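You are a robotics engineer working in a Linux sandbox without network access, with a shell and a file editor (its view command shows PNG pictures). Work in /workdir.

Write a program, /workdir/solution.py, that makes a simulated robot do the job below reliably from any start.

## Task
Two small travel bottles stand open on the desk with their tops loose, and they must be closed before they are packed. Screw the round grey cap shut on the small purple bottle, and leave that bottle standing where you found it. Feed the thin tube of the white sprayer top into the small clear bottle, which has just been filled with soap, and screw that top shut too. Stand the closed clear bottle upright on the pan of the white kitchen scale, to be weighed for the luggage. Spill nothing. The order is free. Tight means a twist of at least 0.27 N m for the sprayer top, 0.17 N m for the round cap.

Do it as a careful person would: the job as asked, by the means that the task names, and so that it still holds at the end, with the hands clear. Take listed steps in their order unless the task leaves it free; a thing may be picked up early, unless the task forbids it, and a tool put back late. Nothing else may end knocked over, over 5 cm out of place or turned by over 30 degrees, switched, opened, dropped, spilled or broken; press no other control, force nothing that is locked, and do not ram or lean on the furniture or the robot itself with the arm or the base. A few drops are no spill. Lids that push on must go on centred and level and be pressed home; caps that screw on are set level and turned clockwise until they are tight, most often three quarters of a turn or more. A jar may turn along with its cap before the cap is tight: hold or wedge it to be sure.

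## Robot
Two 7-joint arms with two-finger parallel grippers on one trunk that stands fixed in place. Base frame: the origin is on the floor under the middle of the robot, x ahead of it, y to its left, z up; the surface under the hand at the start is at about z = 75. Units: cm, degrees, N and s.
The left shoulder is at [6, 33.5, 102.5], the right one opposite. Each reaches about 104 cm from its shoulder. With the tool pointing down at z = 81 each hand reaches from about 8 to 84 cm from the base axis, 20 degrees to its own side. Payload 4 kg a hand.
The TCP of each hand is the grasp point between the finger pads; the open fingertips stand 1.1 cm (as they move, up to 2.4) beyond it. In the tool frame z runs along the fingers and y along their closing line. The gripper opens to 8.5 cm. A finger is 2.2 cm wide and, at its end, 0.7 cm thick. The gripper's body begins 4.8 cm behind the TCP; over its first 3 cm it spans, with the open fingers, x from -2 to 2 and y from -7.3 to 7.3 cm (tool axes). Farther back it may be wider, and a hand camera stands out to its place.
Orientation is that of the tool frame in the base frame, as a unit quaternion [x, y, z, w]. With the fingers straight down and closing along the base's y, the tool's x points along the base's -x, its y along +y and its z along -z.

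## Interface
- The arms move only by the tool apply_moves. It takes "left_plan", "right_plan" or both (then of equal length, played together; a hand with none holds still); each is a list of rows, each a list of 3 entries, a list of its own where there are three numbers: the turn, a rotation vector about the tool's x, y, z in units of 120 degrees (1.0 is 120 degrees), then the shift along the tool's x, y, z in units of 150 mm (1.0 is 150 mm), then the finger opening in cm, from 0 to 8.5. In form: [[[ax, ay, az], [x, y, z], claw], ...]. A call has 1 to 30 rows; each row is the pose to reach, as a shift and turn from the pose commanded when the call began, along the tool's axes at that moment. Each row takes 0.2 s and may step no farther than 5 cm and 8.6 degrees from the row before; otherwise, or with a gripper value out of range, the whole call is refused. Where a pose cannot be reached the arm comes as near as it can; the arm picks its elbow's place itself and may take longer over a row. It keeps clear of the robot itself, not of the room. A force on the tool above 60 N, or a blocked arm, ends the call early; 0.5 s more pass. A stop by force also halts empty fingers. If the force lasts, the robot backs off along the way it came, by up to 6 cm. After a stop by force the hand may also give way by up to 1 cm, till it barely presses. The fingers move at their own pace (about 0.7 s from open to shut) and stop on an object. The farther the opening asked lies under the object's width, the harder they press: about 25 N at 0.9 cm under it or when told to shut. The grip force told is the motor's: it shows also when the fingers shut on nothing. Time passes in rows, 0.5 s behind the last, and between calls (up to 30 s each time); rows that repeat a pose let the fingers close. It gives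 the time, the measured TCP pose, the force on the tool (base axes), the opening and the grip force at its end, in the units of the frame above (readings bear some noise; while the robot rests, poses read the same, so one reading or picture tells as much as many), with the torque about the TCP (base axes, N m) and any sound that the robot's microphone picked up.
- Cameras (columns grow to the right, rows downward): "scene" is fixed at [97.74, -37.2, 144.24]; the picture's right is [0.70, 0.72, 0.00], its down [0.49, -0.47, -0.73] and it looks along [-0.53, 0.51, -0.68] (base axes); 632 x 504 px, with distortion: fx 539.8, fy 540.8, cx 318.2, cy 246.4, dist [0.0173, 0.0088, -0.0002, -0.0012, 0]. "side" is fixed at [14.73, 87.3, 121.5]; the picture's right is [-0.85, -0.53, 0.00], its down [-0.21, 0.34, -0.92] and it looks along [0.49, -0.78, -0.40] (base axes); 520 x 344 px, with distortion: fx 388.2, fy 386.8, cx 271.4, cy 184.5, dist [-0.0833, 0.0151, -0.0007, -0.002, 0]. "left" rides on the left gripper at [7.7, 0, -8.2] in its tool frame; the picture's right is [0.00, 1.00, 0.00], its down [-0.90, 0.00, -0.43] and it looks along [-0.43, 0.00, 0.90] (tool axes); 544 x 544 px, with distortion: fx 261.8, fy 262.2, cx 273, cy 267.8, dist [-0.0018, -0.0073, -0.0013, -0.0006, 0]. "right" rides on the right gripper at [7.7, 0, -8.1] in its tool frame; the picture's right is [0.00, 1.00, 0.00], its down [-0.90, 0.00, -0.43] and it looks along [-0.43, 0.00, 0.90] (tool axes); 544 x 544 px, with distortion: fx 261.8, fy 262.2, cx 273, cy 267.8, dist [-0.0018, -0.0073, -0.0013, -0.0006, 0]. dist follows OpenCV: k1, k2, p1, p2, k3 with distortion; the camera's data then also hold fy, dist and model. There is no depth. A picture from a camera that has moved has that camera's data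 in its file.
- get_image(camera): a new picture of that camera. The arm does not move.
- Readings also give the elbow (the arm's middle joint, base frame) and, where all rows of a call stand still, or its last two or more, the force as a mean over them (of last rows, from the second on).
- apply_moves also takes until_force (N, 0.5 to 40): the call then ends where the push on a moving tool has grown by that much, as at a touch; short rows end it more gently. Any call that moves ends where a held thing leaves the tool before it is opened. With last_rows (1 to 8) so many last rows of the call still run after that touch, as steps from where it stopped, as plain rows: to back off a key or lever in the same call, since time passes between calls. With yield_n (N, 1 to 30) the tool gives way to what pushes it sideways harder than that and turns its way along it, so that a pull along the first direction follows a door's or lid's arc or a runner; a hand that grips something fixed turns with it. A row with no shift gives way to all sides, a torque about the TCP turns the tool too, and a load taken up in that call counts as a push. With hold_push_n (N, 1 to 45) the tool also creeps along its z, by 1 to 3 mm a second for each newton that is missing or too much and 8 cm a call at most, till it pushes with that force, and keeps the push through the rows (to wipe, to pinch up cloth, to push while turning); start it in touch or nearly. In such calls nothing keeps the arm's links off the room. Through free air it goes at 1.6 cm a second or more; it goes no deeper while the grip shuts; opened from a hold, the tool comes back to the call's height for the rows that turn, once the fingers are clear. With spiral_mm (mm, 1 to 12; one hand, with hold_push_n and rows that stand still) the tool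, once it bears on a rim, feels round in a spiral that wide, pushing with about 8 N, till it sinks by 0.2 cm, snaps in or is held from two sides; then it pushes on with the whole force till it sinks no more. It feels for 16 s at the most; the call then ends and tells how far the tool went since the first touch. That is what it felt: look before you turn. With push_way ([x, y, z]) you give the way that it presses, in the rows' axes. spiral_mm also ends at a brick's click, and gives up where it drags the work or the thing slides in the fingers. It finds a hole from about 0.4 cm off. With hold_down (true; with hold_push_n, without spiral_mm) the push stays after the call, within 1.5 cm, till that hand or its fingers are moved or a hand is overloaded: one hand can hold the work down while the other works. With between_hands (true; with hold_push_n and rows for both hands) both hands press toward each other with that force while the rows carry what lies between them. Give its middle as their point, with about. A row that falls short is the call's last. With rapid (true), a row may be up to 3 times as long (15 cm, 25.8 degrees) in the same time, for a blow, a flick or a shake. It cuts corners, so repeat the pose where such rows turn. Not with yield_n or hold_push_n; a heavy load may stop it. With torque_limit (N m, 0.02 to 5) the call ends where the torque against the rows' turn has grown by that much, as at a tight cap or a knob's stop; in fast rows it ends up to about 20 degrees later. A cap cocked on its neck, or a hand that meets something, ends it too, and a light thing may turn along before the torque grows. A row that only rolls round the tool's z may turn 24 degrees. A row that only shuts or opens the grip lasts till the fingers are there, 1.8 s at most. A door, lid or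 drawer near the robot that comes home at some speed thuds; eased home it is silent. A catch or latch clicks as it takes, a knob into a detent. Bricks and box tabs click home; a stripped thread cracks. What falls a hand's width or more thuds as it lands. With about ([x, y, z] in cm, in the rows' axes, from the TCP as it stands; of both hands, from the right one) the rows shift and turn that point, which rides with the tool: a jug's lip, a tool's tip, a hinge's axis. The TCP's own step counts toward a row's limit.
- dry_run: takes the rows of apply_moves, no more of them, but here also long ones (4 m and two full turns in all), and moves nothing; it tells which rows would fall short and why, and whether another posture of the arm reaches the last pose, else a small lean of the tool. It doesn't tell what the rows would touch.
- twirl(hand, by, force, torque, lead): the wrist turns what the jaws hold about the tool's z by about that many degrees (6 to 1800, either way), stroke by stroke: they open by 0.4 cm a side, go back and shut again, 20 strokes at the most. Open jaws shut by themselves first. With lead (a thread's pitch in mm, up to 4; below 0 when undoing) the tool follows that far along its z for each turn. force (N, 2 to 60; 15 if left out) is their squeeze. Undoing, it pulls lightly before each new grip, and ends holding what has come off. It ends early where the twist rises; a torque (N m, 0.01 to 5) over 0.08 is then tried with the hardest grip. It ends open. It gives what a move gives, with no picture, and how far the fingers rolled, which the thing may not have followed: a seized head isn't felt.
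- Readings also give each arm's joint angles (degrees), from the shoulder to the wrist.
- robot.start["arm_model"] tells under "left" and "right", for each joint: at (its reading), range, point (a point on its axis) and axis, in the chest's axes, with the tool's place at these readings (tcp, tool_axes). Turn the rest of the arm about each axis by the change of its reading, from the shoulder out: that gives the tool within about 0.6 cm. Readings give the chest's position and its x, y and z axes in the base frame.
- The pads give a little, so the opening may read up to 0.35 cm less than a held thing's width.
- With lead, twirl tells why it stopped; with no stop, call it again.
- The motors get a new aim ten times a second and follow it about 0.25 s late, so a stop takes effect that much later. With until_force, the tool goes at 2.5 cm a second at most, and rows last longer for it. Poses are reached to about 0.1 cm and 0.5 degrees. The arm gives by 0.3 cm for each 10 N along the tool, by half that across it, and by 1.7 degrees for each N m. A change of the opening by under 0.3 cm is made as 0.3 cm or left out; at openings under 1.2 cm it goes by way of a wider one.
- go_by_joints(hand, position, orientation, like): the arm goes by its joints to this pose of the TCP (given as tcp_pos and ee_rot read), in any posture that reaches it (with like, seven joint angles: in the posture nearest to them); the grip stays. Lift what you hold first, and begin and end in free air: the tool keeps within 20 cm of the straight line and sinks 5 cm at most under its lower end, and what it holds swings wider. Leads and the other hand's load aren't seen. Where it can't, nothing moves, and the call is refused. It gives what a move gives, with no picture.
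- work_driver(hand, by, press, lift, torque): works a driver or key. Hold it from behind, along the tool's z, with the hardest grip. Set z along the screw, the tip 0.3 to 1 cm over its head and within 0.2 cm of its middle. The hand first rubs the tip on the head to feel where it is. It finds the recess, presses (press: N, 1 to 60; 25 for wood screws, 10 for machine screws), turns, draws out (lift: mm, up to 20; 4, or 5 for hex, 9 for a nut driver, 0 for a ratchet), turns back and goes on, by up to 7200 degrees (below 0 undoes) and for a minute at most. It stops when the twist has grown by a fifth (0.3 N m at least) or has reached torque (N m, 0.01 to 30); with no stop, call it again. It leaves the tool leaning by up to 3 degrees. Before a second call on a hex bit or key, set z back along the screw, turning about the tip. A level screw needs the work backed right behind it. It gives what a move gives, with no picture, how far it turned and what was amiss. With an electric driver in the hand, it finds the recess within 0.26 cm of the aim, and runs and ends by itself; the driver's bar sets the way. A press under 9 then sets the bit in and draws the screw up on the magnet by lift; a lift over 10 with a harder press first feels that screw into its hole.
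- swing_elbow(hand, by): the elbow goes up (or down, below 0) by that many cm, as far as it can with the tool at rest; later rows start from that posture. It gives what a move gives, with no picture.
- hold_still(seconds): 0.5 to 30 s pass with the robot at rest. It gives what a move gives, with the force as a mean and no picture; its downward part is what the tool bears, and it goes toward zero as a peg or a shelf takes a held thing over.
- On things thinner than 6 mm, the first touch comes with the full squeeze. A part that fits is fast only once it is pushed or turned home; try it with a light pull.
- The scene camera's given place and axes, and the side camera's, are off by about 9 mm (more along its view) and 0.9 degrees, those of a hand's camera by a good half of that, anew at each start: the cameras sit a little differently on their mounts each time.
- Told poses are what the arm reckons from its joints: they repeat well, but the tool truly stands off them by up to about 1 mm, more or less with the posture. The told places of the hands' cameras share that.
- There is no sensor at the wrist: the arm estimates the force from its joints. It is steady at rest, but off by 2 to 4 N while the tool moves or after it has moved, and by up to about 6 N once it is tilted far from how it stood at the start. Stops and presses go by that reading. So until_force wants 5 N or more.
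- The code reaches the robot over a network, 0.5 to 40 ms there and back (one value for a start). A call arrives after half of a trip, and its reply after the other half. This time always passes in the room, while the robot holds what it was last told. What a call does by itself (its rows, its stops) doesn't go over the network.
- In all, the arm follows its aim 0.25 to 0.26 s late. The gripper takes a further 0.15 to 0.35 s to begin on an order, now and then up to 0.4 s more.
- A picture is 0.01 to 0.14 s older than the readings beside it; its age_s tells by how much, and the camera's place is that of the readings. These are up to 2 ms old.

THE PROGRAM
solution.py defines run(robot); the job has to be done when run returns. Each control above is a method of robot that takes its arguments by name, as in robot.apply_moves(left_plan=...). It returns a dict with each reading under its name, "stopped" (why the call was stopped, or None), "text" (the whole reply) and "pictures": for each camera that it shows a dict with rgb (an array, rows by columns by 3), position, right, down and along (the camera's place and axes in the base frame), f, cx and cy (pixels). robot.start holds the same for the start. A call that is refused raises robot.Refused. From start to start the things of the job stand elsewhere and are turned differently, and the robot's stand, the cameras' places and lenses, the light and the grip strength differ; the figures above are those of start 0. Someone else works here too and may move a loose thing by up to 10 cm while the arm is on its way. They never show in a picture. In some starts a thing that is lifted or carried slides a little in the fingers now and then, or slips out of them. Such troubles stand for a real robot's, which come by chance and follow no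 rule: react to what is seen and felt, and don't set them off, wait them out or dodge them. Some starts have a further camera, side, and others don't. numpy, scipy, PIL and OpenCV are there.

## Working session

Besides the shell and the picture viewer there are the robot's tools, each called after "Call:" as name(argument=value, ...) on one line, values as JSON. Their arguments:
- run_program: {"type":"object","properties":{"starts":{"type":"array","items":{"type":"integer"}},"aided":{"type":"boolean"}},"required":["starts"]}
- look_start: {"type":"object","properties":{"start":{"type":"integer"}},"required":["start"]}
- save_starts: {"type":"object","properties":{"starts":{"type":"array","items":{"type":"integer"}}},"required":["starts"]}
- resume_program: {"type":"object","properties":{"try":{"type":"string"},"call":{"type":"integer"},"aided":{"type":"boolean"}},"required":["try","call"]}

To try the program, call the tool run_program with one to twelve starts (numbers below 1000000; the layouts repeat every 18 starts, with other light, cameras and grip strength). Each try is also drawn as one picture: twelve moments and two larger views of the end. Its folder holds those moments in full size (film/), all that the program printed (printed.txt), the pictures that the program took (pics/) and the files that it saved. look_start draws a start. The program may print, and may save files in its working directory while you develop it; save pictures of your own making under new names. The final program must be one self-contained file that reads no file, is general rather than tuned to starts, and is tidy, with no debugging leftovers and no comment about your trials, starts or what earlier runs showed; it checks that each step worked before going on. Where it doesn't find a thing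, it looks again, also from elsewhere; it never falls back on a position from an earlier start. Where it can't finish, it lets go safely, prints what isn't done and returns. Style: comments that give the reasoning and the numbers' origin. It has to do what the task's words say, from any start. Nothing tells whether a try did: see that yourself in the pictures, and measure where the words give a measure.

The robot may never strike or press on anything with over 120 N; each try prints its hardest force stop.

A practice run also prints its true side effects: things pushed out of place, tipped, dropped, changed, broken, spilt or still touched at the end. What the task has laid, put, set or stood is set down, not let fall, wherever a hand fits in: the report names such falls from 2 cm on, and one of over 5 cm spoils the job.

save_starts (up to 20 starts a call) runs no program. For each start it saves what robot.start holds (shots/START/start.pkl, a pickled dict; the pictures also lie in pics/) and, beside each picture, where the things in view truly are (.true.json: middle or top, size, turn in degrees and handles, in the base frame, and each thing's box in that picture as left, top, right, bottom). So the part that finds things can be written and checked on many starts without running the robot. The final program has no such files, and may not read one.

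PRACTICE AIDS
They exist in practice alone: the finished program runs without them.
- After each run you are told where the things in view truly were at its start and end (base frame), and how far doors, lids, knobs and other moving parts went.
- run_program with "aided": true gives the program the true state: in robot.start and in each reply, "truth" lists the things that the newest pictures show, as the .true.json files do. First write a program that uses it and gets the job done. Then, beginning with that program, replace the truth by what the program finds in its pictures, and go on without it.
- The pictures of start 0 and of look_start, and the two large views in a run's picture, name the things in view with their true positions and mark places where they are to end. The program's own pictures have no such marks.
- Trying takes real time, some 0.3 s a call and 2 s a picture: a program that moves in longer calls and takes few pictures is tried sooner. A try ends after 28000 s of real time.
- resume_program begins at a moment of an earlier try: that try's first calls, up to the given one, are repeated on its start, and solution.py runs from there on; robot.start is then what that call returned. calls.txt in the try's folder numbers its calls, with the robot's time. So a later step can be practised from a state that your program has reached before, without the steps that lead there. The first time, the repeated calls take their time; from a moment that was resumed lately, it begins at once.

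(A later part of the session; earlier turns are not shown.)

```bash
cd /workdir; cat src/p3_see.py src/p2_things.py
```

```text
# ------------------------------------------------------------------------------------------------
# Seeing
# ------------------------------------------------------------------------------------------------

def lattice(*axes):
    return np.stack(np.meshgrid(*axes, indexing="ij"), -1).reshape(-1, len(axes))


def pad_outline(opening):
    """The edges of the finger pads that the hand's own camera sees, in the tool frame."""
    half, tip = opening / 2, fingertip(opening)
    return np.vstack([edge for s in (1, -1) for edge in (
        line((0.6, s * (half + 0.12), tip - 0.5), (0.6, s * (half + 0.55), tip - 0.5), 5, -s * 0.5),
        line((-0.5, s * half, tip), (0.5, s * half, tip), 5),
        line((-1.1, s * half, tip - 3.4), (-1.1, s * half, tip - 0.7), 8),
        line((1.1, s * (half + 0.65), tip - 1.1), (1.1, s * (half + 0.65), tip - 0.5), 3),
        line((-1.1, s * (half + 0.1), tip - 3.75), (-1.1, s * (half + 0.4), tip - 3.75), 2))])


def tinted(views, thing, poses):
    return sum(weight * evidence(views, points, poses, tint) for points, tint, weight in thing.spots)


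def freedoms(shifts, turns=()):
    """Rows of a shift (cm) and a rotation vector (degrees): how far a pose may be off, either way."""
    return np.array([[*shift, 0, 0, 0] for shift in shifts] + [[0, 0, 0, *vector] for vector in turns])


def snap(views, outline, pose, free, pivot, doubt=0.05):
    """The pose within those freedoms at which the views best show the outline, and how well they do.

    Turns go about the pivot. Using a freedom to the full costs doubt, so what does not show stays put.
    """
    def poses(rows):
        twists = rows @ free
        turns = turn(twists[:, 3:])
        return Pose(pivot + twists[:, :3] + turns @ (pose.p - pivot), turns @ pose.R)

    def score(sigma):
        return lambda rows: evidence(views, outline, poses(rows), sigma) - doubt * (rows ** 2).sum(1)

    count = len(free)
    rows = np.random.default_rng(0).uniform(-1, 1, (2 * 5 ** count + 200, count))
    rows *= np.linspace(0.3, 1.0, len(rows))[:, None] ** 0.5
    rows, scores = climb(score(2.2), rows[np.argsort(-score(2.2)(rows))[:16]], np.full(count, 0.35), 4, 25 * count)
    rows, scores = climb(score(1.2), rows, np.full(count, 0.1), 3, 15 * count)
    best = poses(rows[[scores.argmax()]])
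    return Pose(best.p[0], best.R[0]), evidence(views, outline, best, 1.2)[0] * (1 + 0.5 / len(views))


def anchor(view, bottle, outline):
    """Shift the view's camera so that it sees the held bottle just where that is thought to be.

    What is then measured in the view is measured against the bottle, and the camera's errors cancel.
    """
    ray = unit(bottle.place + 6.0 * UP - view.camera.p)
    across = unit(np.cross(ray, view.camera.R[:, 1]))
    free = freedoms([0.6 * across, 0.6 * np.cross(ray, across)])
    seen, _ = snap([view], outline, bottle.pose, free, bottle.place)
    view.camera = shifted(view.camera, bottle.place - seen.p)


class Eyes:
    def __init__(self, link, scale):
        self.link, self.scale = link, scale
        self.cameras = {}       # for each hand: how far its camera sits off its told place, and its white
        self.doubts = []        # things and the places where a close look did not bear them out

    def shoot(self, hand):
        view = View(self.link.robot.get_image(camera=hand.side)["pictures"][hand.side], hand.pose, hand.opening)
        if hand.side in self.cameras:
            view.settle(*self.cameras[hand.side])
        return view

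    def calibrate(self, hand, views):
        """The cameras sit about 0.5 off their told places; the hand's own pads show by how much."""
        if hand.side in self.cameras or not views:
            return
        mount = np.zeros(3)
        for reach, count, sigma in ((1.7, 23, 2.0), (0.3, 11, 1.0), (0.08, 9, 1.0)):
            mounts = mount + lattice(*[np.linspace(-reach, reach, count)] * 3)
            fits = sum(view.match(pad_outline(view.opening), Pose(view.tool.p - mounts @ view.tool.R.T,
                                                                  view.tool.R[None]), sigma)[0].mean(1) for view in views)
            mount = mounts[fits.argmax()]
        colours = np.log(np.vstack([view.rgb[::4, ::4].reshape(-1, 3) for view in views]).astype(np.float32) + 8)
        colours = colours[np.ptp(colours, axis=1) < 0.35]
        white = np.median(colours[colours[:, 1] >= np.percentile(colours[:, 1], 70)], axis=0)
        self.cameras[hand.side] = (mount, white)
        for view in views:
            view.settle(mount, white)

    # ---- things at rest

    def resting(self, thing, rows):
        return thing.resting(rows, None if thing is self.scale else self.scale)

    def score(self, thing, views, rows, sigma, every=1):
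        """How well the views together show the thing at each of the rows (x, y, yaw)."""
        poses = self.resting(thing, rows)
        return evidence(views, thing.outline[::every], poses, sigma) + tinted(views, thing, poses)

    def verdict(self, thing, views, row):
        """The same for one row, where each view may be off by 0.3: the cameras are not known better."""
        slack = np.linspace(-0.3, 0.3, 7)
        poses, total, count = self.resting(thing, row + lattice(slack, slack, [0])), 0.0, 0.0
        for view in views:
            fit, weight = (part.sum(1) for part in view.match(thing.outline, poses, 1.0))
            total, count = total + fit.max(), count + weight[fit.argmax()]
        return total / max(count, len(thing.outline) * 0.75) + tinted(views, thing, self.resting(thing, row[None]))[0]

    def refine(self, thing, views, rows):
        """From rows that a search in steps of 0.5 gave to the best rows near them."""
        rows = rows[distinct(rows, self.score(thing, views, rows, 2.2, 2), 0.8, 40 if len(rows) > 5000 else 5)]
        spread = np.array([0.5, 0.5, 0.5 * thing.yaw_per_cm])
        rows, _ = climb(lambda rows: self.score(thing, views, rows, 1.8), rows, spread, 3)
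        return climb(lambda rows: self.score(thing, views, rows, 1.0), rows, spread / 3, 4, 30)

    def nearby(self, thing, views):
        """The best row within about 1.5 of where the thing is thought to be."""
        steps = np.linspace(-1.5, 1.5, 9)
        rows = thing.row(thing.pose) + lattice(steps, steps, np.unique(steps * 0.6 * thing.yaw_per_cm))
        rows, scores = self.refine(thing, views, rows)
        return rows[scores.argmax()]

    def doubted(self, thing, row):
        return sum(other is thing and np.linalg.norm(place - row[:2]) < 1.0 for other, place in self.doubts)

    def search(self, thing, views, others):
        """The best row for the thing on the whole desk, clear of the others, and its verdict."""
        places = lattice(np.arange(28.0, 102.0, 0.5), np.arange(-52.0, 62.0, 0.5), [0.0])
        for other in others:
            if other is not self.scale:
                places = places[np.linalg.norm(places[:, :2] - other.place[:2], axis=1) > other.radius + 0.5]
        if len(thing.yaws) > 1:     # its first spots do not hang on the yaw, and rule out most places
            points, tint, _ = thing.spots[0]
            places = places[evidence(views, points, self.resting(thing, places), tint) > 0.25]
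        rows = (places[:, None] + np.outer(thing.yaws, UP)).reshape(-1, 3)
        if not len(rows):
            return None, 0.0
        rough = np.concatenate([self.score(thing, views, part, 3.0, 3) for part in np.array_split(rows, len(thing.yaws))])
        rows, _ = self.refine(thing, views, rows[np.argsort(-rough)[:20000]])
        verdicts = [self.verdict(thing, views, row) for row in rows]
        best = np.argmax([verdict - 0.08 * self.doubted(thing, row) for row, verdict in zip(rows, verdicts)])
        note("search", thing.name, rows[best].round(2), np.sort(verdicts)[::-1][:3].round(2), err(thing, rows[best]))
        return rows[best], verdicts[best]

    def find(self, things, views, leniency):
        """Give each thing its pose, or None where the views do not show it."""
        for thing in things:
            thing.pose = None
        for thing in things:
            row, verdict = self.search(thing, views, [other for other in things if other.pose is not None])
            if verdict > thing.FOUND * leniency:
                thing.pose = thing.lying(row, None if thing is self.scale else self.scale)

    def confirm(self, thing, views):
        """Check in the last view that the thing is still where it was, and place it better from all.

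        A place that was doubted before and then found again by a search needs less proof.
        """
        was, row = thing.row(thing.pose), self.nearby(thing, views)
        verdict = self.verdict(thing, views[-1:], row)
        note("confirm", thing.name, "%.2f" % verdict, (row - was).round(2), err(thing, row))
        if verdict < thing.STILL_THERE - 0.1 * self.doubted(thing, was):
            self.doubts.append((thing, was[:2]))
            raise Setback(f"the {thing.name} is not where it was")
        thing.pose = thing.lying(row, None if thing is self.scale else self.scale)

    # ---- things in a hand

    def sight_stood(self, hand):
        """Place the bottle that the hand has just shut on: the pads have centred it between them."""
        bottle, tool = hand.held, hand.pose
        across = tool.R[:, 1]
        along = unit(np.cross(across, UP))
        pose = shifted(bottle.pose, -((bottle.place - tool.p) @ across) * across)
        seen, fit = snap([self.shoot(hand)], bottle.outline, pose, freedoms([0.6 * along, 0.3 * across]), pose.p)
        bottle.pose = shifted(pose, ((seen.p - pose.p) @ along) * along)
        hand.in_hand = seen_from(tool, bottle.pose)
        note("stood", "%.2f" % fit, err(bottle, bottle.place))

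    def sight_carried(self, hand):
        """See whether the bottle has slid or tipped between the pads."""
        pose, fit = self.held_pose(hand.held.outline, self.shoot(hand), None, hand.in_hand)
        note("carried", "%.2f" % fit, (seen_from(hand.pose, pose).p - hand.in_hand.p).round(2), pose.R[:, 2].round(2))
        hand.in_hand = seen_from(hand.pose, pose)

    def pair(self, *hands):
        """The views of two hands that work together, each without the other's finger."""
        views = [self.shoot(hand) for hand in hands]
        for view, other in zip(views, hands[::-1]):
            view.blank_finger(other.pose, other.opening)
        return views

    def sight_top(self, hand, holder):
        """Measure the top in the hand against the bottle in the holder."""
        own, beside = self.pair(hand, holder)
        for view in (own, beside):
            anchor(view, holder.held, holder.held.outline)
        pose, fit = self.held_pose(hand.held.in_air, own, beside, hand.in_hand)
        note("top", "%.2f" % fit, (seen_from(hand.pose, pose).p - hand.in_hand.p).round(2), pose.R[:, 2].round(2), err2(hand.held, holder.held, pose))
        if fit < 0.3:
            raise Setback(f"the {hand.held.name} does not sit in the fingers as it should")
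        hand.in_hand = seen_from(hand.pose, pose)

    def check_top(self, holder, hand):
        """Check from the holder's side that the top sits on the neck, centred and level."""
        bottle, view = holder.held, self.shoot(holder)
        view.blank_finger(hand.pose, hand.opening)
        anchor(view, bottle, bottle.body)
        across, seat = holder.pose.R[:, 1], carried(bottle.pose, bottle.top.seat)
        free = freedoms([0.8 * across, 1.0 * UP], [12 * np.cross(across, UP)])
        pose, fit = snap([view], bottle.top.head, seat, free, seat.p)
        off, tilt = pose.p - seat.p, np.linalg.norm(turn_between(seat.R, pose.R))
        note("check_top", "%.2f" % fit, off.round(2), "%.1f" % tilt)
        if fit < 0.25:
            bottle.capped = False
            raise Setback(f"the {bottle.top.name} is not on its bottle")
        return abs(off @ across) < 0.45 and off[2] < 0.55 and tilt < 7

    def held_pose(self, outline, own, beside, in_hand):
        """Where the thing in the hand is, and how well it shows; it can slide and tip between the pads.

        The hand's own view tells little along its line of sight; the view from beside adds that.
        """
        pose, hinge = carried(own.tool, in_hand), own.tool.R[:, 1]
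        pads = own.tool.p + own.tool.R[:, 2]
        ray = unit(np.cross(np.cross(hinge, pads - own.camera.p), hinge))
        across = np.cross(ray, hinge)
        if beside is None:
            return snap([own], outline, pose, freedoms([1.2 * across, 0.6 * ray], [12 * hinge]), pads, 0.1)
        pose, _ = snap([own], outline, pose, freedoms([1.0 * across, 0.4 * hinge], [2.0 * ray]), pads)
        pose, _ = snap([own, beside], outline, pose, freedoms([1.2 * ray], [12 * hinge]), pads)
        free = freedoms([0.25 * across, 0.25 * hinge, 0.25 * ray], [2.0 * hinge, 2.0 * ray])
        return snap([own, beside], outline, pose, free, pose.p + 2.0 * pose.R[:, 2], 0.02)
# ------------------------------------------------------------------------------------------------
# The things of the job. Their measures were taken from close pictures; z runs along a thing's axis.
# ------------------------------------------------------------------------------------------------

class Thing:
    """hull: points that a hand must keep off. outline: its edges. spots: places on it and their tints.

    OPEN: how far the fingers open for it. WIDTHS: between these the opening reads when they hold it.
    FOUND, STILL_THERE: the least verdicts of a search of the desk and of a close look; they lie
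    between what the thing itself scores and what anything else on the desk does.
    """

    yaws = (0.0,)           # to try in a search; one will do for a round thing that stands
    yaw_per_cm = 0.0        # the turn that shifts its outline about as much as 1 cm does
    rest = Pose(np.zeros(3), np.eye(3))     # how it lies on a surface, at a yaw of 0

    def __init__(self):
        self.pose = None    # while it is not known, or sits on a bottle

    @property
    def place(self):
        return None if self.pose is None else self.pose.p

    def points(self):
        return self.hull @ self.pose.R.T + self.pose.p

    def resting(self, rows, scale):
        """The poses for rows of x, y and yaw, on the desk or on the scale."""
        yaw = turn(rows[:, 2:] * UP)
        foot = np.column_stack([rows[:, :2], np.zeros(len(rows))])
        foot[:, 2] = floor_under(foot, scale)
        return Pose(foot + yaw @ self.rest.p, yaw @ self.rest.R)

    def lying(self, row, scale):
        return Pose(*(part[0] for part in self.resting(row[None], scale)))

    def row(self, pose):
        """The other way round: x, y and yaw of a pose."""
        yaw = pose.R @ self.rest.R.T
        return np.append((pose.p - yaw @ self.rest.p)[:2], azimuth_of(yaw[:, 0]))


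class Cap(Thing):
    """Its place is the middle of its rim."""

    name, radius = "round cap", 1.52
    OPEN, WIDTHS = 5.4, (2.7, 3.3)
    FOUND, STILL_THERE = 0.97, 0.68
    seat = Pose(6.65 * UP, np.eye(3))       # on its bottle, before it is turned
    SINK = 0.28                             # how far the thread then takes it down
    TWIST, PULLS = 0.32, 2  # N m, and how often; 0.17 are asked for, and the wrist's reading strays by 0.15
    hull = circles(1.55, (0.4, 1.7, 3.0))
    head = in_air = outline = np.vstack([wall(1.51, 0, 2.4, 5), ring(1.5, 0, 20, NEAR), ring(1.51, 3.05, 24, FAR, 0.6)])
    # It is a shade bluer than the desk round it.
    spots = [(circles(0.6, (0.8, 2.2), 3), "lilac", 0.6), (circles(3.1, (1.5,), 8), "lilac", -0.6),
             (circles(0.6, (0.8, 2.2), 3), "pale", 0.5)]


class Sprayer(Thing):
    """Its place is the middle of its ribbed collar; z runs along the tube."""

    name, radius = "sprayer top", 1.22
    OPEN, WIDTHS = 4.2, (1.6, 2.7)
    FOUND, STILL_THERE = 0.6, 0.47
    TUBE = 6.65             # from the collar's middle to the tube's tip
    seat, SINK = Pose(7.9 * UP, turn([180, 0, 0])), 0.42
    TWIST, PULLS = 0.45, 3  # 0.27 are asked for; its seal gives by some degrees after the first pull
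    yaws, yaw_per_cm = np.arange(0.0, 360.0, 15.0), 20.0
    rest = Pose(1.29 * UP, turn([0, 83, 0]))        # on its collar and its hood, the tube 7 degrees up
    hull = np.vstack([circles(1.22, (-0.65, 0.65)), circles(1.0, (-3.0, -2.2, -1.4)),
                      circles(0.3, np.linspace(1.5, TUBE, 7), 3)])
    head = np.vstack([wall(1.24, -0.6, 0.6, 3), ring(1.18, 0.67, 12, NEAR), ring(1.17, -0.6, 12, NEAR),
                      wall(0.9, -2.9, -0.8, 4), ring(0.93, -3.02, 10), ring(0.58, -2.55, 6)])
    outline = np.vstack([head, wall(0.32, 0.9, 1.7, 2), wall(0.12, 2.0, 6.6, 8)])
    in_air = np.vstack([outline, wall(0.12, 2.0, 6.65, 14)])       # off the white desk the tube shows well
    spots = [(circles(0.7, (-0.3, 0.2), 4), "pale", 0.2)]


class Bottle(Thing):
    """Its place is the middle of its foot."""

    OPEN = 6.6

    def __init__(self, name, radius, mouth, top, body, neck, spots, verdicts):
        super().__init__()
        self.FOUND, self.STILL_THERE = verdicts
        self.WIDTHS = (2 * radius - 0.45, 2 * radius + 0.2)
        self.name, self.radius, self.mouth, self.top = name, radius, mouth, top
        self.body, self.neck, self.spots = np.vstack(body), np.vstack(neck), spots
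        self.capped = self.tight = False

    @property
    def hull(self):
        own = circles(self.radius, np.linspace(0.5, self.mouth, 8))
        return np.vstack([own, self.top.hull @ self.top.seat.R.T + self.top.seat.p]) if self.capped else own

    @property
    def outline(self):
        if not self.capped:
            return np.vstack([self.body, self.neck])
        return np.vstack([self.body, moved(self.top.head, shifted(self.top.seat, -self.tight * self.top.SINK * UP))])


def purple_bottle(top):
    return Bottle("purple bottle", 1.6, 7.5, top,
                  body=[wall(1.6, 0.3, 5.5, 7), ring(1.6, 5.5, 20, NEAR), ring(1.6, 0.3, 16, NEAR)],
                  neck=[ring(0.94, 7.52, 20), wall(0.97, 6.8, 7.5, 1)],
                  spots=[(circles(0.8, (0.8, 2.0, 3.2), 4), "violet", 0.5)], verdicts=(0.72, 0.55))


def clear_bottle(top):
    return Bottle("clear bottle", 1.45, 7.8, top,
                  body=[wall(1.38, 0.2, 5.3, 8), ring(1.45, 0.3, 16, NEAR), ring(1.32, 2.85, 16), ring(1.4, 5.5, 12)],
                  neck=[ring(0.92, 6.5, 10), ring(0.9, 7.7, 16)],
                  spots=[(circles(0.6, (2.0, 2.8), 4), "soap", 0.3)], verdicts=(0.55, 0.43))


class Scale(Thing):
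    """Its place is the middle of its foot; x runs from its display to its far end."""

    name = "kitchen scale"
    LENGTH, WIDTH, HEIGHT = 22.0, 17.0, 1.8
    FOUND, STILL_THERE = 0.75, 0.5
    PAN = np.array([1.8, 0.0, HEIGHT])          # the middle of the part behind the display and the key
    KEY = np.array([-8.65, -5.45, HEIGHT])
    yaws, yaw_per_cm, radius = np.arange(0.0, 360.0, 6.0), 6.0, 1.0
    rest = Pose(-KEY * [1, 1, 0], np.eye(3))    # a search turns it about its black key
    hull = frame(LENGTH, WIDTH, (0, 0, HEIGHT), 16, 0.0)[:, :3]
    outline = np.vstack([moved(ring(0.9, 0.1, 16), Pose(KEY, np.eye(3))), frame(2.3, 6.0, (-8.6, 0, HEIGHT), 5, 0.1),
                         frame(LENGTH, WIDTH, (0, 0, HEIGHT), 8, 2.5)])
    spots = [(KEY + circles(0.65, (0.1,), 6), "dark", 0.2), (KEY + circles(1.6, (0.0,), 6), "pale", 0.2)]

    @property
    def pan(self):
        return self.pose.p + self.pose.R @ self.PAN

    def covers(self, points, margin):
        local = np.abs((points - self.pose.p) @ self.pose.R)
        return (local[..., 0] < self.LENGTH / 2 + margin) & (local[..., 1] < self.WIDTH / 2 + margin)


def floor_under(points, scale, margin=0.0):
    """The height of what things stand on there: the scale, if it is known, or the desk."""
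    if scale is None or scale.pose is None:
        return DESK
    return DESK + scale.HEIGHT * scale.covers(points, margin)
```

```bash
cd /workdir; cat src/p0_head.py src/p1_arm.py
```

```text
"""Close two travel bottles and stand the clear one on the kitchen scale.

One hand holds a bottle from the side while it stands on the desk; the other sets the top on and
screws it down from above. Things are found by laying their outlines over the hand cameras'
pictures, and are looked at again before each grasp. Lengths are in cm, angles in degrees.
"""
from collections import namedtuple

import cv2
import numpy as np
from scipy.spatial.transform import Rotation

DESK = 75.0             # height of the desk, from the robot's description
UP = np.array([0.0, 0.0, 1.0])
WIDE = 8.5              # the gripper's full opening
SAFE_HEIGHT = 13.0      # over the desk: the tallest thing of the job, a closed bottle, is 11.3 high

Pose = namedtuple("Pose", "p R")    # a place and the axes (columns) there, in the base frame


class Setback(Exception):
    """A step did not work out; the stage may be begun again from a fresh look."""


class Refusal(Setback):
    """The robot refused a call, and nothing moved."""


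class Unfinished(Exception):
    """The stage cannot be done."""


def unit(v):
    v = np.asarray(v, float)
    return v / np.linalg.norm(v, axis=-1, keepdims=True)


def heading(azimuth):
    a = np.radians(azimuth)
    return np.array([np.cos(a), np.sin(a), 0.0])


def azimuth_of(v):
    return float(np.degrees(np.arctan2(v[1], v[0])))


def wrap(angle):
    return (angle + 180.0) % 360.0 - 180.0


def turn(vector):
    """The matrix of a rotation vector given in degrees."""
    return Rotation.from_rotvec(vector, degrees=True).as_matrix()


def turn_between(R0, R1):
    """The rotation vector (degrees, in the axes R0) that takes R0 to R1."""
    return Rotation.from_matrix(np.swapaxes(R0, -1, -2) @ R1).as_rotvec(degrees=True)


def aim(azimuth, pitch):
    """Tool axes with the fingers along azimuth, pitch below level, closing level.

    The camera is on top; with a pitch over 90 the hand has tipped over and it is underneath.
    """
    h, p = heading(azimuth), np.radians(pitch)
    z = np.cos(p) * h - np.sin(p) * UP
    x = np.sin(p) * h + np.cos(p) * UP
    return np.column_stack([x, np.cross(z, x), z])


def shifted(pose, by):
    return Pose(pose.p + by, pose.R)


def carried(by, local):
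    """The pose of something that has the pose local in the frame by."""
    return Pose(by.p + local.p @ by.R.T, by.R @ local.R)


def seen_from(frame, pose):
    """The other way round: a pose in that frame."""
    return Pose((pose.p - frame.p) @ frame.R, frame.R.T @ pose.R)


def between(a, b, step, angle):
    """Poses from a (left out) straight to b, at most step and angle apart."""
    w = turn_between(a.R, b.R)
    n = int(max(np.linalg.norm(b.p - a.p) / step, np.linalg.norm(w) / angle)) + 1
    parts = np.arange(1, n + 1)[:, None] / n
    return [Pose(p, R) for p, R in zip(a.p + parts * (b.p - a.p), a.R @ turn(parts * w))]


def stacked(poses):
    return Pose(np.array([s.p for s in poses]), np.array([s.R for s in poses]))


# ------------------------------------------------------------------------------------------------
# The arm: its joints, the room it takes up, and its moves
# ------------------------------------------------------------------------------------------------

class Chain:
    """Kinematics of one arm, from the start's arm_model. All methods take many postures at once."""

    LEVER = 30.0            # cm that one radian of turn counts for: about the length of the hand
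    SWIVELS = (0, 20, 40)   # of the elbow, from straight up outward

    def __init__(self, start, side):
        model = start["arm_model"][side]
        chest, origin = np.array(start["chest axes"]).T, np.array(start["chest position"])
        self.at, self.range = np.array(model["at"]), np.array(model["range"])
        self.points = np.array(model["point"]) @ chest.T + origin
        self.axes = unit(np.array(model["axis"]) @ chest.T)
        self.cross = np.array([np.cross(np.eye(3), a) for a in self.axes])
        self.tcp = chest @ model["tcp"] + origin
        self.tool = Rotation.from_matrix(chest @ np.array(model["tool_axes"]).T).as_matrix()
        self.shoulder = self.points[1]
        self.lengths = np.linalg.norm(np.diff([*self.points[1::2], self.tcp], axis=0), axis=1)
        # With all joints at 0 the arm stands straight up, and they turn about z and y by turns.
        # The two arms are mirror images, so their z joints count opposite ways.
        s = np.sign(self.axes[0, 2])
        self.sense = np.array([s, 1, -s, 1, -s, 1, -s])
        joints = Rotation.identity()
        for axis, angle in zip("zyzyzyz", self.at * self.sense):
            joints = joints * Rotation.from_euler(axis, angle, degrees=True)
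        self.flange = joints.inv() * Rotation.from_matrix(self.tool)

    def forward(self, q):
        """The tool's pose, and a point on each joint's axis with that axis."""
        R, t = np.tile(np.eye(3), (len(q), 1, 1)), np.zeros((len(q), 3))
        points, axes = np.empty((len(q), 7, 3)), np.empty((len(q), 7, 3))
        for i, K in enumerate(self.cross):
            points[:, i], axes[:, i] = R @ self.points[i] + t, R @ self.axes[i]
            a = np.radians(q[:, i] - self.at[i])[:, None, None]
            R = R @ (np.eye(3) + np.sin(a) * K + (1 - np.cos(a)) * (K @ K))
            t = points[:, i] - R @ self.points[i]
        return Pose(R @ self.tcp + t, R @ self.tool), points, axes

    def solve(self, goal, q, rounds=4):
        """Damped least squares from q on, much as the robot follows rows. Gives q and the miss."""
        for _ in range(rounds):
            tool, points, axes = self.forward(q)
            twist = Rotation.from_matrix(goal.R @ np.swapaxes(tool.R, 1, 2)).as_rotvec()
            miss = np.hstack([goal.p - tool.p, self.LEVER * twist])
            Jt = np.concatenate([np.cross(axes, tool.p[:, None] - points), self.LEVER * axes], 2)
            step = Jt @ np.linalg.solve(np.swapaxes(Jt, 1, 2) @ Jt + 2 * np.eye(6), miss[:, :, None])
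            step = np.degrees(step[:, :, 0])
            q = q + step / np.maximum(1, np.abs(step).max(1, keepdims=True) / 20)
        return q, np.linalg.norm(miss, axis=1)

    def postures(self, goal):
        """For each goal, the postures with the elbow at each of SWIVELS and the wrist bent either way.

        Shoulder and wrist are ball joints to within about a centimetre, which solve then makes good.
        """
        upper, fore, reach = self.lengths
        line = goal.p - reach * goal.R[:, :, 2] - self.shoulder
        span = np.clip(np.linalg.norm(line, axis=1, keepdims=True), upper - fore + 1, upper + fore - 0.1)
        at_shoulder = np.arccos((upper ** 2 + span ** 2 - fore ** 2) / (2 * upper * span))
        bend = np.degrees(np.arccos((span ** 2 - upper ** 2 - fore ** 2) / (2 * upper * fore)))
        line, found = unit(line), []
        for swivel in self.SWIVELS:
            hinge = Rotation.from_rotvec(-np.sign(self.shoulder[1]) * swivel * line, degrees=True).apply(
                unit(np.cross(UP, line)))
            along = Rotation.from_rotvec(-at_shoulder * hinge).apply(line)
            arm = Rotation.from_matrix(np.stack([np.cross(hinge, along), hinge, along], 2))
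            first = arm.as_euler("ZYZ", degrees=True)
            first = np.where(np.abs(first[:, 2:]) > 100, first * [1, -1, 1] + [180, 0, 180], first)
            wrist = (arm * Rotation.from_euler("y", bend, degrees=True)).inv() * Rotation.from_matrix(goal.R)
            last = (wrist * self.flange.inv()).as_euler("ZYZ", degrees=True)
            found += [np.hstack([first, bend, twin]) for twin in (last, last * [1, -1, 1] + [180, 0, 180])]
        q = wrap(np.stack(found, 1) * self.sense)
        goal = Pose(np.repeat(goal.p, len(found), 0), np.repeat(goal.R, len(found), 0))
        return wrap(self.solve(goal, q.reshape(-1, 7))[0]).reshape(q.shape)

    def strain(self, q):
        """How awkward postures are: 0 when easy, infinite within 6 degrees of a joint's stop."""
        room = np.minimum(q - self.range[:, 0], self.range[:, 1] - q)
        cost = (np.maximum(0, 1 - room / [40, 25, 40, 20, 45, 20, 45]) ** 2).sum(-1) * 4
        cost += 2 * np.maximum(0, 1 - np.abs(q[..., 5]) / 25) ** 2      # a straight wrist is singular,
        cost += 2 * np.maximum(0, 1 - q[..., 1] / 20) ** 2              # an upright upper arm too,
        cost += 3 * np.maximum(0, 1 - (q[..., 3] - 12) / 25) ** 2       # and so is a straight elbow
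        return np.where((room.min(-1) < 6) | (q[..., 3] < 15), np.inf, cost)


def fingertip(opening):
    """How far the fingertips stand beyond the TCP: they swing on links 5.7 long, from 1.1 to 2.4."""
    return np.sqrt(5.715 ** 2 - (opening / 2 - 0.6) ** 2) - 3.3


def hand_boxes(opening):
    """The hand as boxes in the tool frame, rows of (x0, y0, z0), (x1, y1, z1); y counts both ways."""
    half, tip = opening / 2, fingertip(opening)
    return np.array([
        [(-1.1, half, tip - 3.8), (1.1, half + 0.8, tip)],                      # pad
        [(-0.8, half, tip - 3.8), (0.8, half + 1.5, tip - 1.2)],                # back of the pad
        [(-2.0, half, -4.8), (2.0, half + 2.8, tip - 3.4)],                     # finger links
        [(-2.0, 0.0, -9.0), (2.0, 6.4 + 0.9 * (opening / WIDE) ** 2, -4.6)],    # palm and knuckles
        [(-3.7, 0.0, -16.5), (3.7, 3.7, -7.8)],                                 # motor housing
        [(-5.6, 0.0, -12.0), (0.0, 2.0, -8.0)],                                 # plug on the underside
        [(0.0, 0.0, -11.5), (10.0, 1.4, -8.0)],                                 # camera on its bracket
        [(0.0, 0.0, -16.5), (7.5, 4.5, -14.3)]])                                # module on the wrist


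def box_points(boxes, count):
    """A lattice of count points a side in each box, and their mirror images in y."""
    steps = np.linspace(0, 1, count)
    lattice = np.stack(np.meshgrid(steps, steps, steps), -1).reshape(-1, 3)
    points = (boxes[:, :1] + lattice * (boxes[:, 1:] - boxes[:, :1])).reshape(-1, 3)
    return np.vstack([points, points * [1, -1, 1]])


def box_gaps(boxes, local):
    """Distance from points in the tool frame to the nearest box."""
    local = np.stack([local[..., 0], np.abs(local[..., 1]), local[..., 2]], -1)[..., None, :]
    out = np.maximum(np.maximum(boxes[:, 0] - local, local - boxes[:, 1]), 0)
    return np.sqrt((out * out).sum(-1).min(-1))


LINK_RADIUS = 4.8       # of the arm's tubes and joints


def link_points(joints):
    """Centres of the balls that stand for the arm from the elbow to the gripper's flange."""
    parts = np.linspace(0, 1, 8)[:, None]
    elbow, wrist, flange = (joints[..., None, i, :] for i in (3, 5, 6))
    return np.concatenate([elbow + parts * (wrist - elbow),
                           wrist + parts[::2] * 0.85 * (flange - wrist)], -2)


class Room:
    """What a hand must keep off: the desk, the scale, points on things, and balls of the other arm."""

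    def __init__(self, points, balls=None, scale=None):
        self.points, self.scale = np.asarray(points, np.float32).reshape(-1, 3), scale
        self.balls = np.zeros((0, 3)) if balls is None else balls

    def with_arm(self, chain, q, opening):
        tool, joints, _ = chain.forward(q[None])
        hand = box_points(hand_boxes(opening), 4) @ tool.R[0].T + tool.p[0]
        return Room(np.vstack([self.points, hand]), np.vstack([self.balls, link_points(joints)[0]]), self.scale)

    def hand_gap(self, tool, boxes):
        """The least clearance of the hand at each of these poses."""
        corners = box_points(boxes, 2) @ np.swapaxes(tool.R, 1, 2) + tool.p[:, None]
        pads = np.arange(corners.shape[1]) % (8 * len(boxes)) < 8       # they may come 0.2 over the desk
        gaps = (corners[..., 2] - floor_under(corners, self.scale, 0.5) + 0.55 * pads).min(1)
        boxes = boxes.astype(np.float32)
        for i, (p, R) in enumerate(zip(*tool)):
            for points, radius in ((self.points, 0.0), (self.balls, LINK_RADIUS)):
                local = ((points - p) @ R).astype(np.float32)
                near = local[(np.abs(local - [2, 0, -7]) < np.array([11, 10, 13]) + radius).all(1)]
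                if len(near):
                    gaps[i] = min(gaps[i], box_gaps(boxes, near).min() - radius)
        return gaps

    def link_gap(self, joints):
        """The least clearance of the arm's links in each of these postures."""
        own = link_points(joints)
        gaps = (own[..., 2] - DESK).min(-1)
        gaps = np.minimum(gaps, 76.0 - np.abs(own[..., 1]).max(-1))     # no farther out than needed
        gaps = np.minimum(gaps, np.linalg.norm(own[..., :2], axis=-1).min(-1) - 8)     # the robot's mast
        # The robot refuses to bring its arms within about 3.5 of each other.
        for points, radius in ((self.points[::3], 0.0), (self.balls, LINK_RADIUS + 3.0)):
            if len(points):
                square = (own ** 2).sum(-1)[..., None] + (points ** 2).sum(-1) - 2 * own @ points.T
                gaps = np.minimum(gaps, np.sqrt(np.maximum(square.min((-2, -1)), 0)) - radius)
        return gaps - LINK_RADIUS


MARGIN = 0.7            # least clearance; things are placed to about 0.2 and the arm to 0.1
Plan = namedtuple("Plan", "cost index route first last")    # first, last: postures at the route's ends


class Hand:
    """One arm with its gripper. link.reading is the robot's latest reply."""

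    def __init__(self, link, side):
        self.link, self.side = link, side
        self.chain = Chain(link.reading, side)
        self.asked = WIDE           # the opening last asked for
        self.held = None            # the thing between the fingers,
        self.in_hand = None         # its pose in the tool frame,
        self.taken_by = None        # and the plan by which it was taken
        self.barred = []            # postures that the arm could not get to
        self.way_out = []           # poses that lead back up to SAFE_HEIGHT, the nearest last

    def read(self, name):
        return np.array(self.link.reading[f"{self.side}_{name}"], float)

    @property
    def pose(self):
        return Pose(self.read("tcp_pos"), Rotation.from_quat(self.read("ee_rot")).as_matrix())

    @property
    def joints(self):
        return self.read("joint angles")

    @property
    def opening(self):
        return float(self.read("opening"))

    def rows(self, poses):
        here = self.pose
        return [[(turn_between(here.R, s.R) / 120).tolist(), ((s.p - here.p) @ here.R / 15).tolist(),
                 self.asked] for s in poses]

    def play(self, rows, **options):
        return self.link.call("apply_moves", **{self.side + "_plan": rows}, **options)["stopped"]

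    def grip(self, opening):
        self.asked = float(opening)
        self.play([[[0, 0, 0], [0, 0, 0], self.asked]])
        return self.opening

    def move(self, *goals, step=3.0, angle=8.0):
        """Go through the goals in straight lines, step cm a row at most."""
        poses = [self.pose]
        for goal in goals:
            poses += between(poses[-1], goal, step, angle)
        for i in range(1, len(poses), 30):
            stopped = self.play(self.rows(poses[i:i + 30]))
            if stopped:
                raise Setback(f"the {self.side} hand was stopped: {stopped}")
            if np.linalg.norm(self.pose.p - poses[i:i + 30][-1].p) > 0.8:
                raise Setback(f"the {self.side} hand fell short of its goal")

    def roll(self, angle):
        """Turn about the tool's z. In rows of over 10 degrees the elbow would join in and wander off."""
        angles = np.linspace(0, angle, int(abs(angle) / 10) + 2)[1:]
        stopped = self.play([[[0, 0, a / 120], [0, 0, 0], self.asked] for a in angles])
        if stopped:
            raise Setback(f"the {self.side} hand was stopped: {stopped}")

    def choose(self, routes, boxes, room, extra=0.0, start=None, margin=MARGIN):
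        """Plans for those routes (lists of poses) that the arm can follow, the easiest first.

        extra is each route's own cost. With start the arm must begin from that posture.
        """
        paths, costs, kept = [], [], []
        for i, route in enumerate(routes):
            if room.hand_gap(stacked(route[1:]), boxes).min() < margin:
                continue
            path = route[:1] + [s for a, b in zip(route, route[1:]) for s in between(a, b, 2.5, 12)]
            gap = room.hand_gap(stacked(path), boxes).min()
            if gap >= margin:
                paths.append(path)
                costs.append(np.broadcast_to(extra, len(routes))[i] + max(0.0, 1.8 - gap) * 1.5)
                kept.append(i)
        if not paths:
            return []
        if start is None:
            first = self.chain.postures(stacked([path[0] for path in paths]))
        else:
            first = np.tile(start, (len(paths), 1, 1))
        kinds = first.shape[1]
        q = first = first.reshape(-1, 7)
        worst = np.zeros(len(q))
        for posture in self.barred:
            worst[np.abs(first - posture)[:, :4].max(1) < 8] = np.inf
        for k in range(max(map(len, paths))):
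            goal = stacked([path[min(k, len(path) - 1)] for path in paths for _ in range(kinds)])
            before = q
            q, miss = self.chain.solve(goal, q)
            gap = room.link_gap(self.chain.forward(q)[1])
            blocked = (miss > 0.3) | (gap < 1.5) | (np.abs(q - before).max(1) > 40)
            worst = np.maximum(worst, np.where(blocked, np.inf, self.chain.strain(q)))
        total = worst + np.repeat(costs, kinds) + np.abs(first - self.joints).max(1) / 200
        total += 0.25 * (np.arange(len(q)) % kinds // 2)        # an outward elbow only where it helps
        best = total.reshape(-1, kinds).argmin(1) + kinds * np.arange(len(paths))
        plans = [Plan(total[j], i, routes[i], first[j], q[j]) for i, j in zip(kept, best) if total[j] < np.inf]
        return sorted(plans, key=lambda plan: plan.cost)

    def is_free(self, corners, boxes, room):
        """Whether the path through these postures stays up high and off the other arm."""
        q = np.vstack([np.linspace(a, b, int(np.abs(b - a).max() / 4) + 2) for a, b in zip(corners, corners[1:])])
        if (q < self.chain.range[:, 0] + 2).any() or (q > self.chain.range[:, 1] - 2).any():
            return False
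        tool, joints, _ = self.chain.forward(q)
        points = box_points(boxes, 2) @ np.swapaxes(tool.R, 1, 2) + tool.p[:, None]
        # Beyond the things of the job stands taller clutter, and behind the hands the robot's trunk.
        height = (points[..., 2] - DESK - np.clip(points[..., 0] - 82, 0, 10)).min(1) - SAFE_HEIGHT + 1.5
        behind = points[..., 0].min(1) - 16
        for gaps in (lambda: height, lambda: behind, lambda: room.link_gap(joints) - 1.5,
                     lambda: room.hand_gap(tool, boxes) - 2):
            gaps = gaps()
            if gaps.min() < min(0.0, gaps[0] - 0.2, gaps[-1] - 0.2):     # the ends may be tighter
                return False
        return True

    def travel(self, goal, posture, boxes, room):
        """Go to a pose at SAFE_HEIGHT by the joints, by way of one other posture if need be."""
        spread = np.random.default_rng(0).normal(size=(400, 7)) * [25, 20, 20, 25, 40, 35, 40]
        spread *= np.linspace(0.2, 1.5, len(spread))[:, None]
        detours = [None] + list(spread + [0, -10, 0, 0, 0, 0, 0])      # leaning back lifts the hand
        refusals = 0
        for detour in detours:
            here = self.joints
            corners = [here, posture] if detour is None else [here, (here + posture) / 2 + detour, posture]
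            if not self.is_free(corners, boxes, room):
                continue
            try:
                for a, b in zip(corners, corners[1:]):
                    self.hop(a, b, goal if b is posture else None)
                return
            except Refusal:
                refusals += 1
                if refusals > 5:
                    break
        self.barred.append(posture)
        raise Setback(f"no free way for the {self.side} arm")

    def hop(self, a, b, goal):
        """Follow the joints' straight line in short hops, so that the robot keeps to that line."""
        count = int(np.abs((b - a) / [45, 45, 45, 45, 70, 45, 100]).max()) + 1
        for k, q in enumerate(np.linspace(a, b, count + 1)[1:], 1):
            tool = self.chain.forward(q[None])[0]
            p, R = goal if goal is not None and k == count else (tool.p[0], tool.R[0])
            reply = self.link.call("go_by_joints", hand=self.side, position=p.tolist(), like=q.tolist(),
                                   orientation=Rotation.from_matrix(R).as_quat().tolist())
            if reply["stopped"]:
                raise Setback(f"the {self.side} arm was stopped: {reply['stopped']}")


class Link:
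    """The robot and its latest readings."""

    def __init__(self, robot):
        self.robot, self.reading = robot, robot.start

    def call(self, name, **arguments):
        try:
            self.reading = getattr(self.robot, name)(**arguments)
        except self.robot.Refused as reason:
            raise Refusal(f"{name} was refused: {reason}") from None
        return self.reading
```

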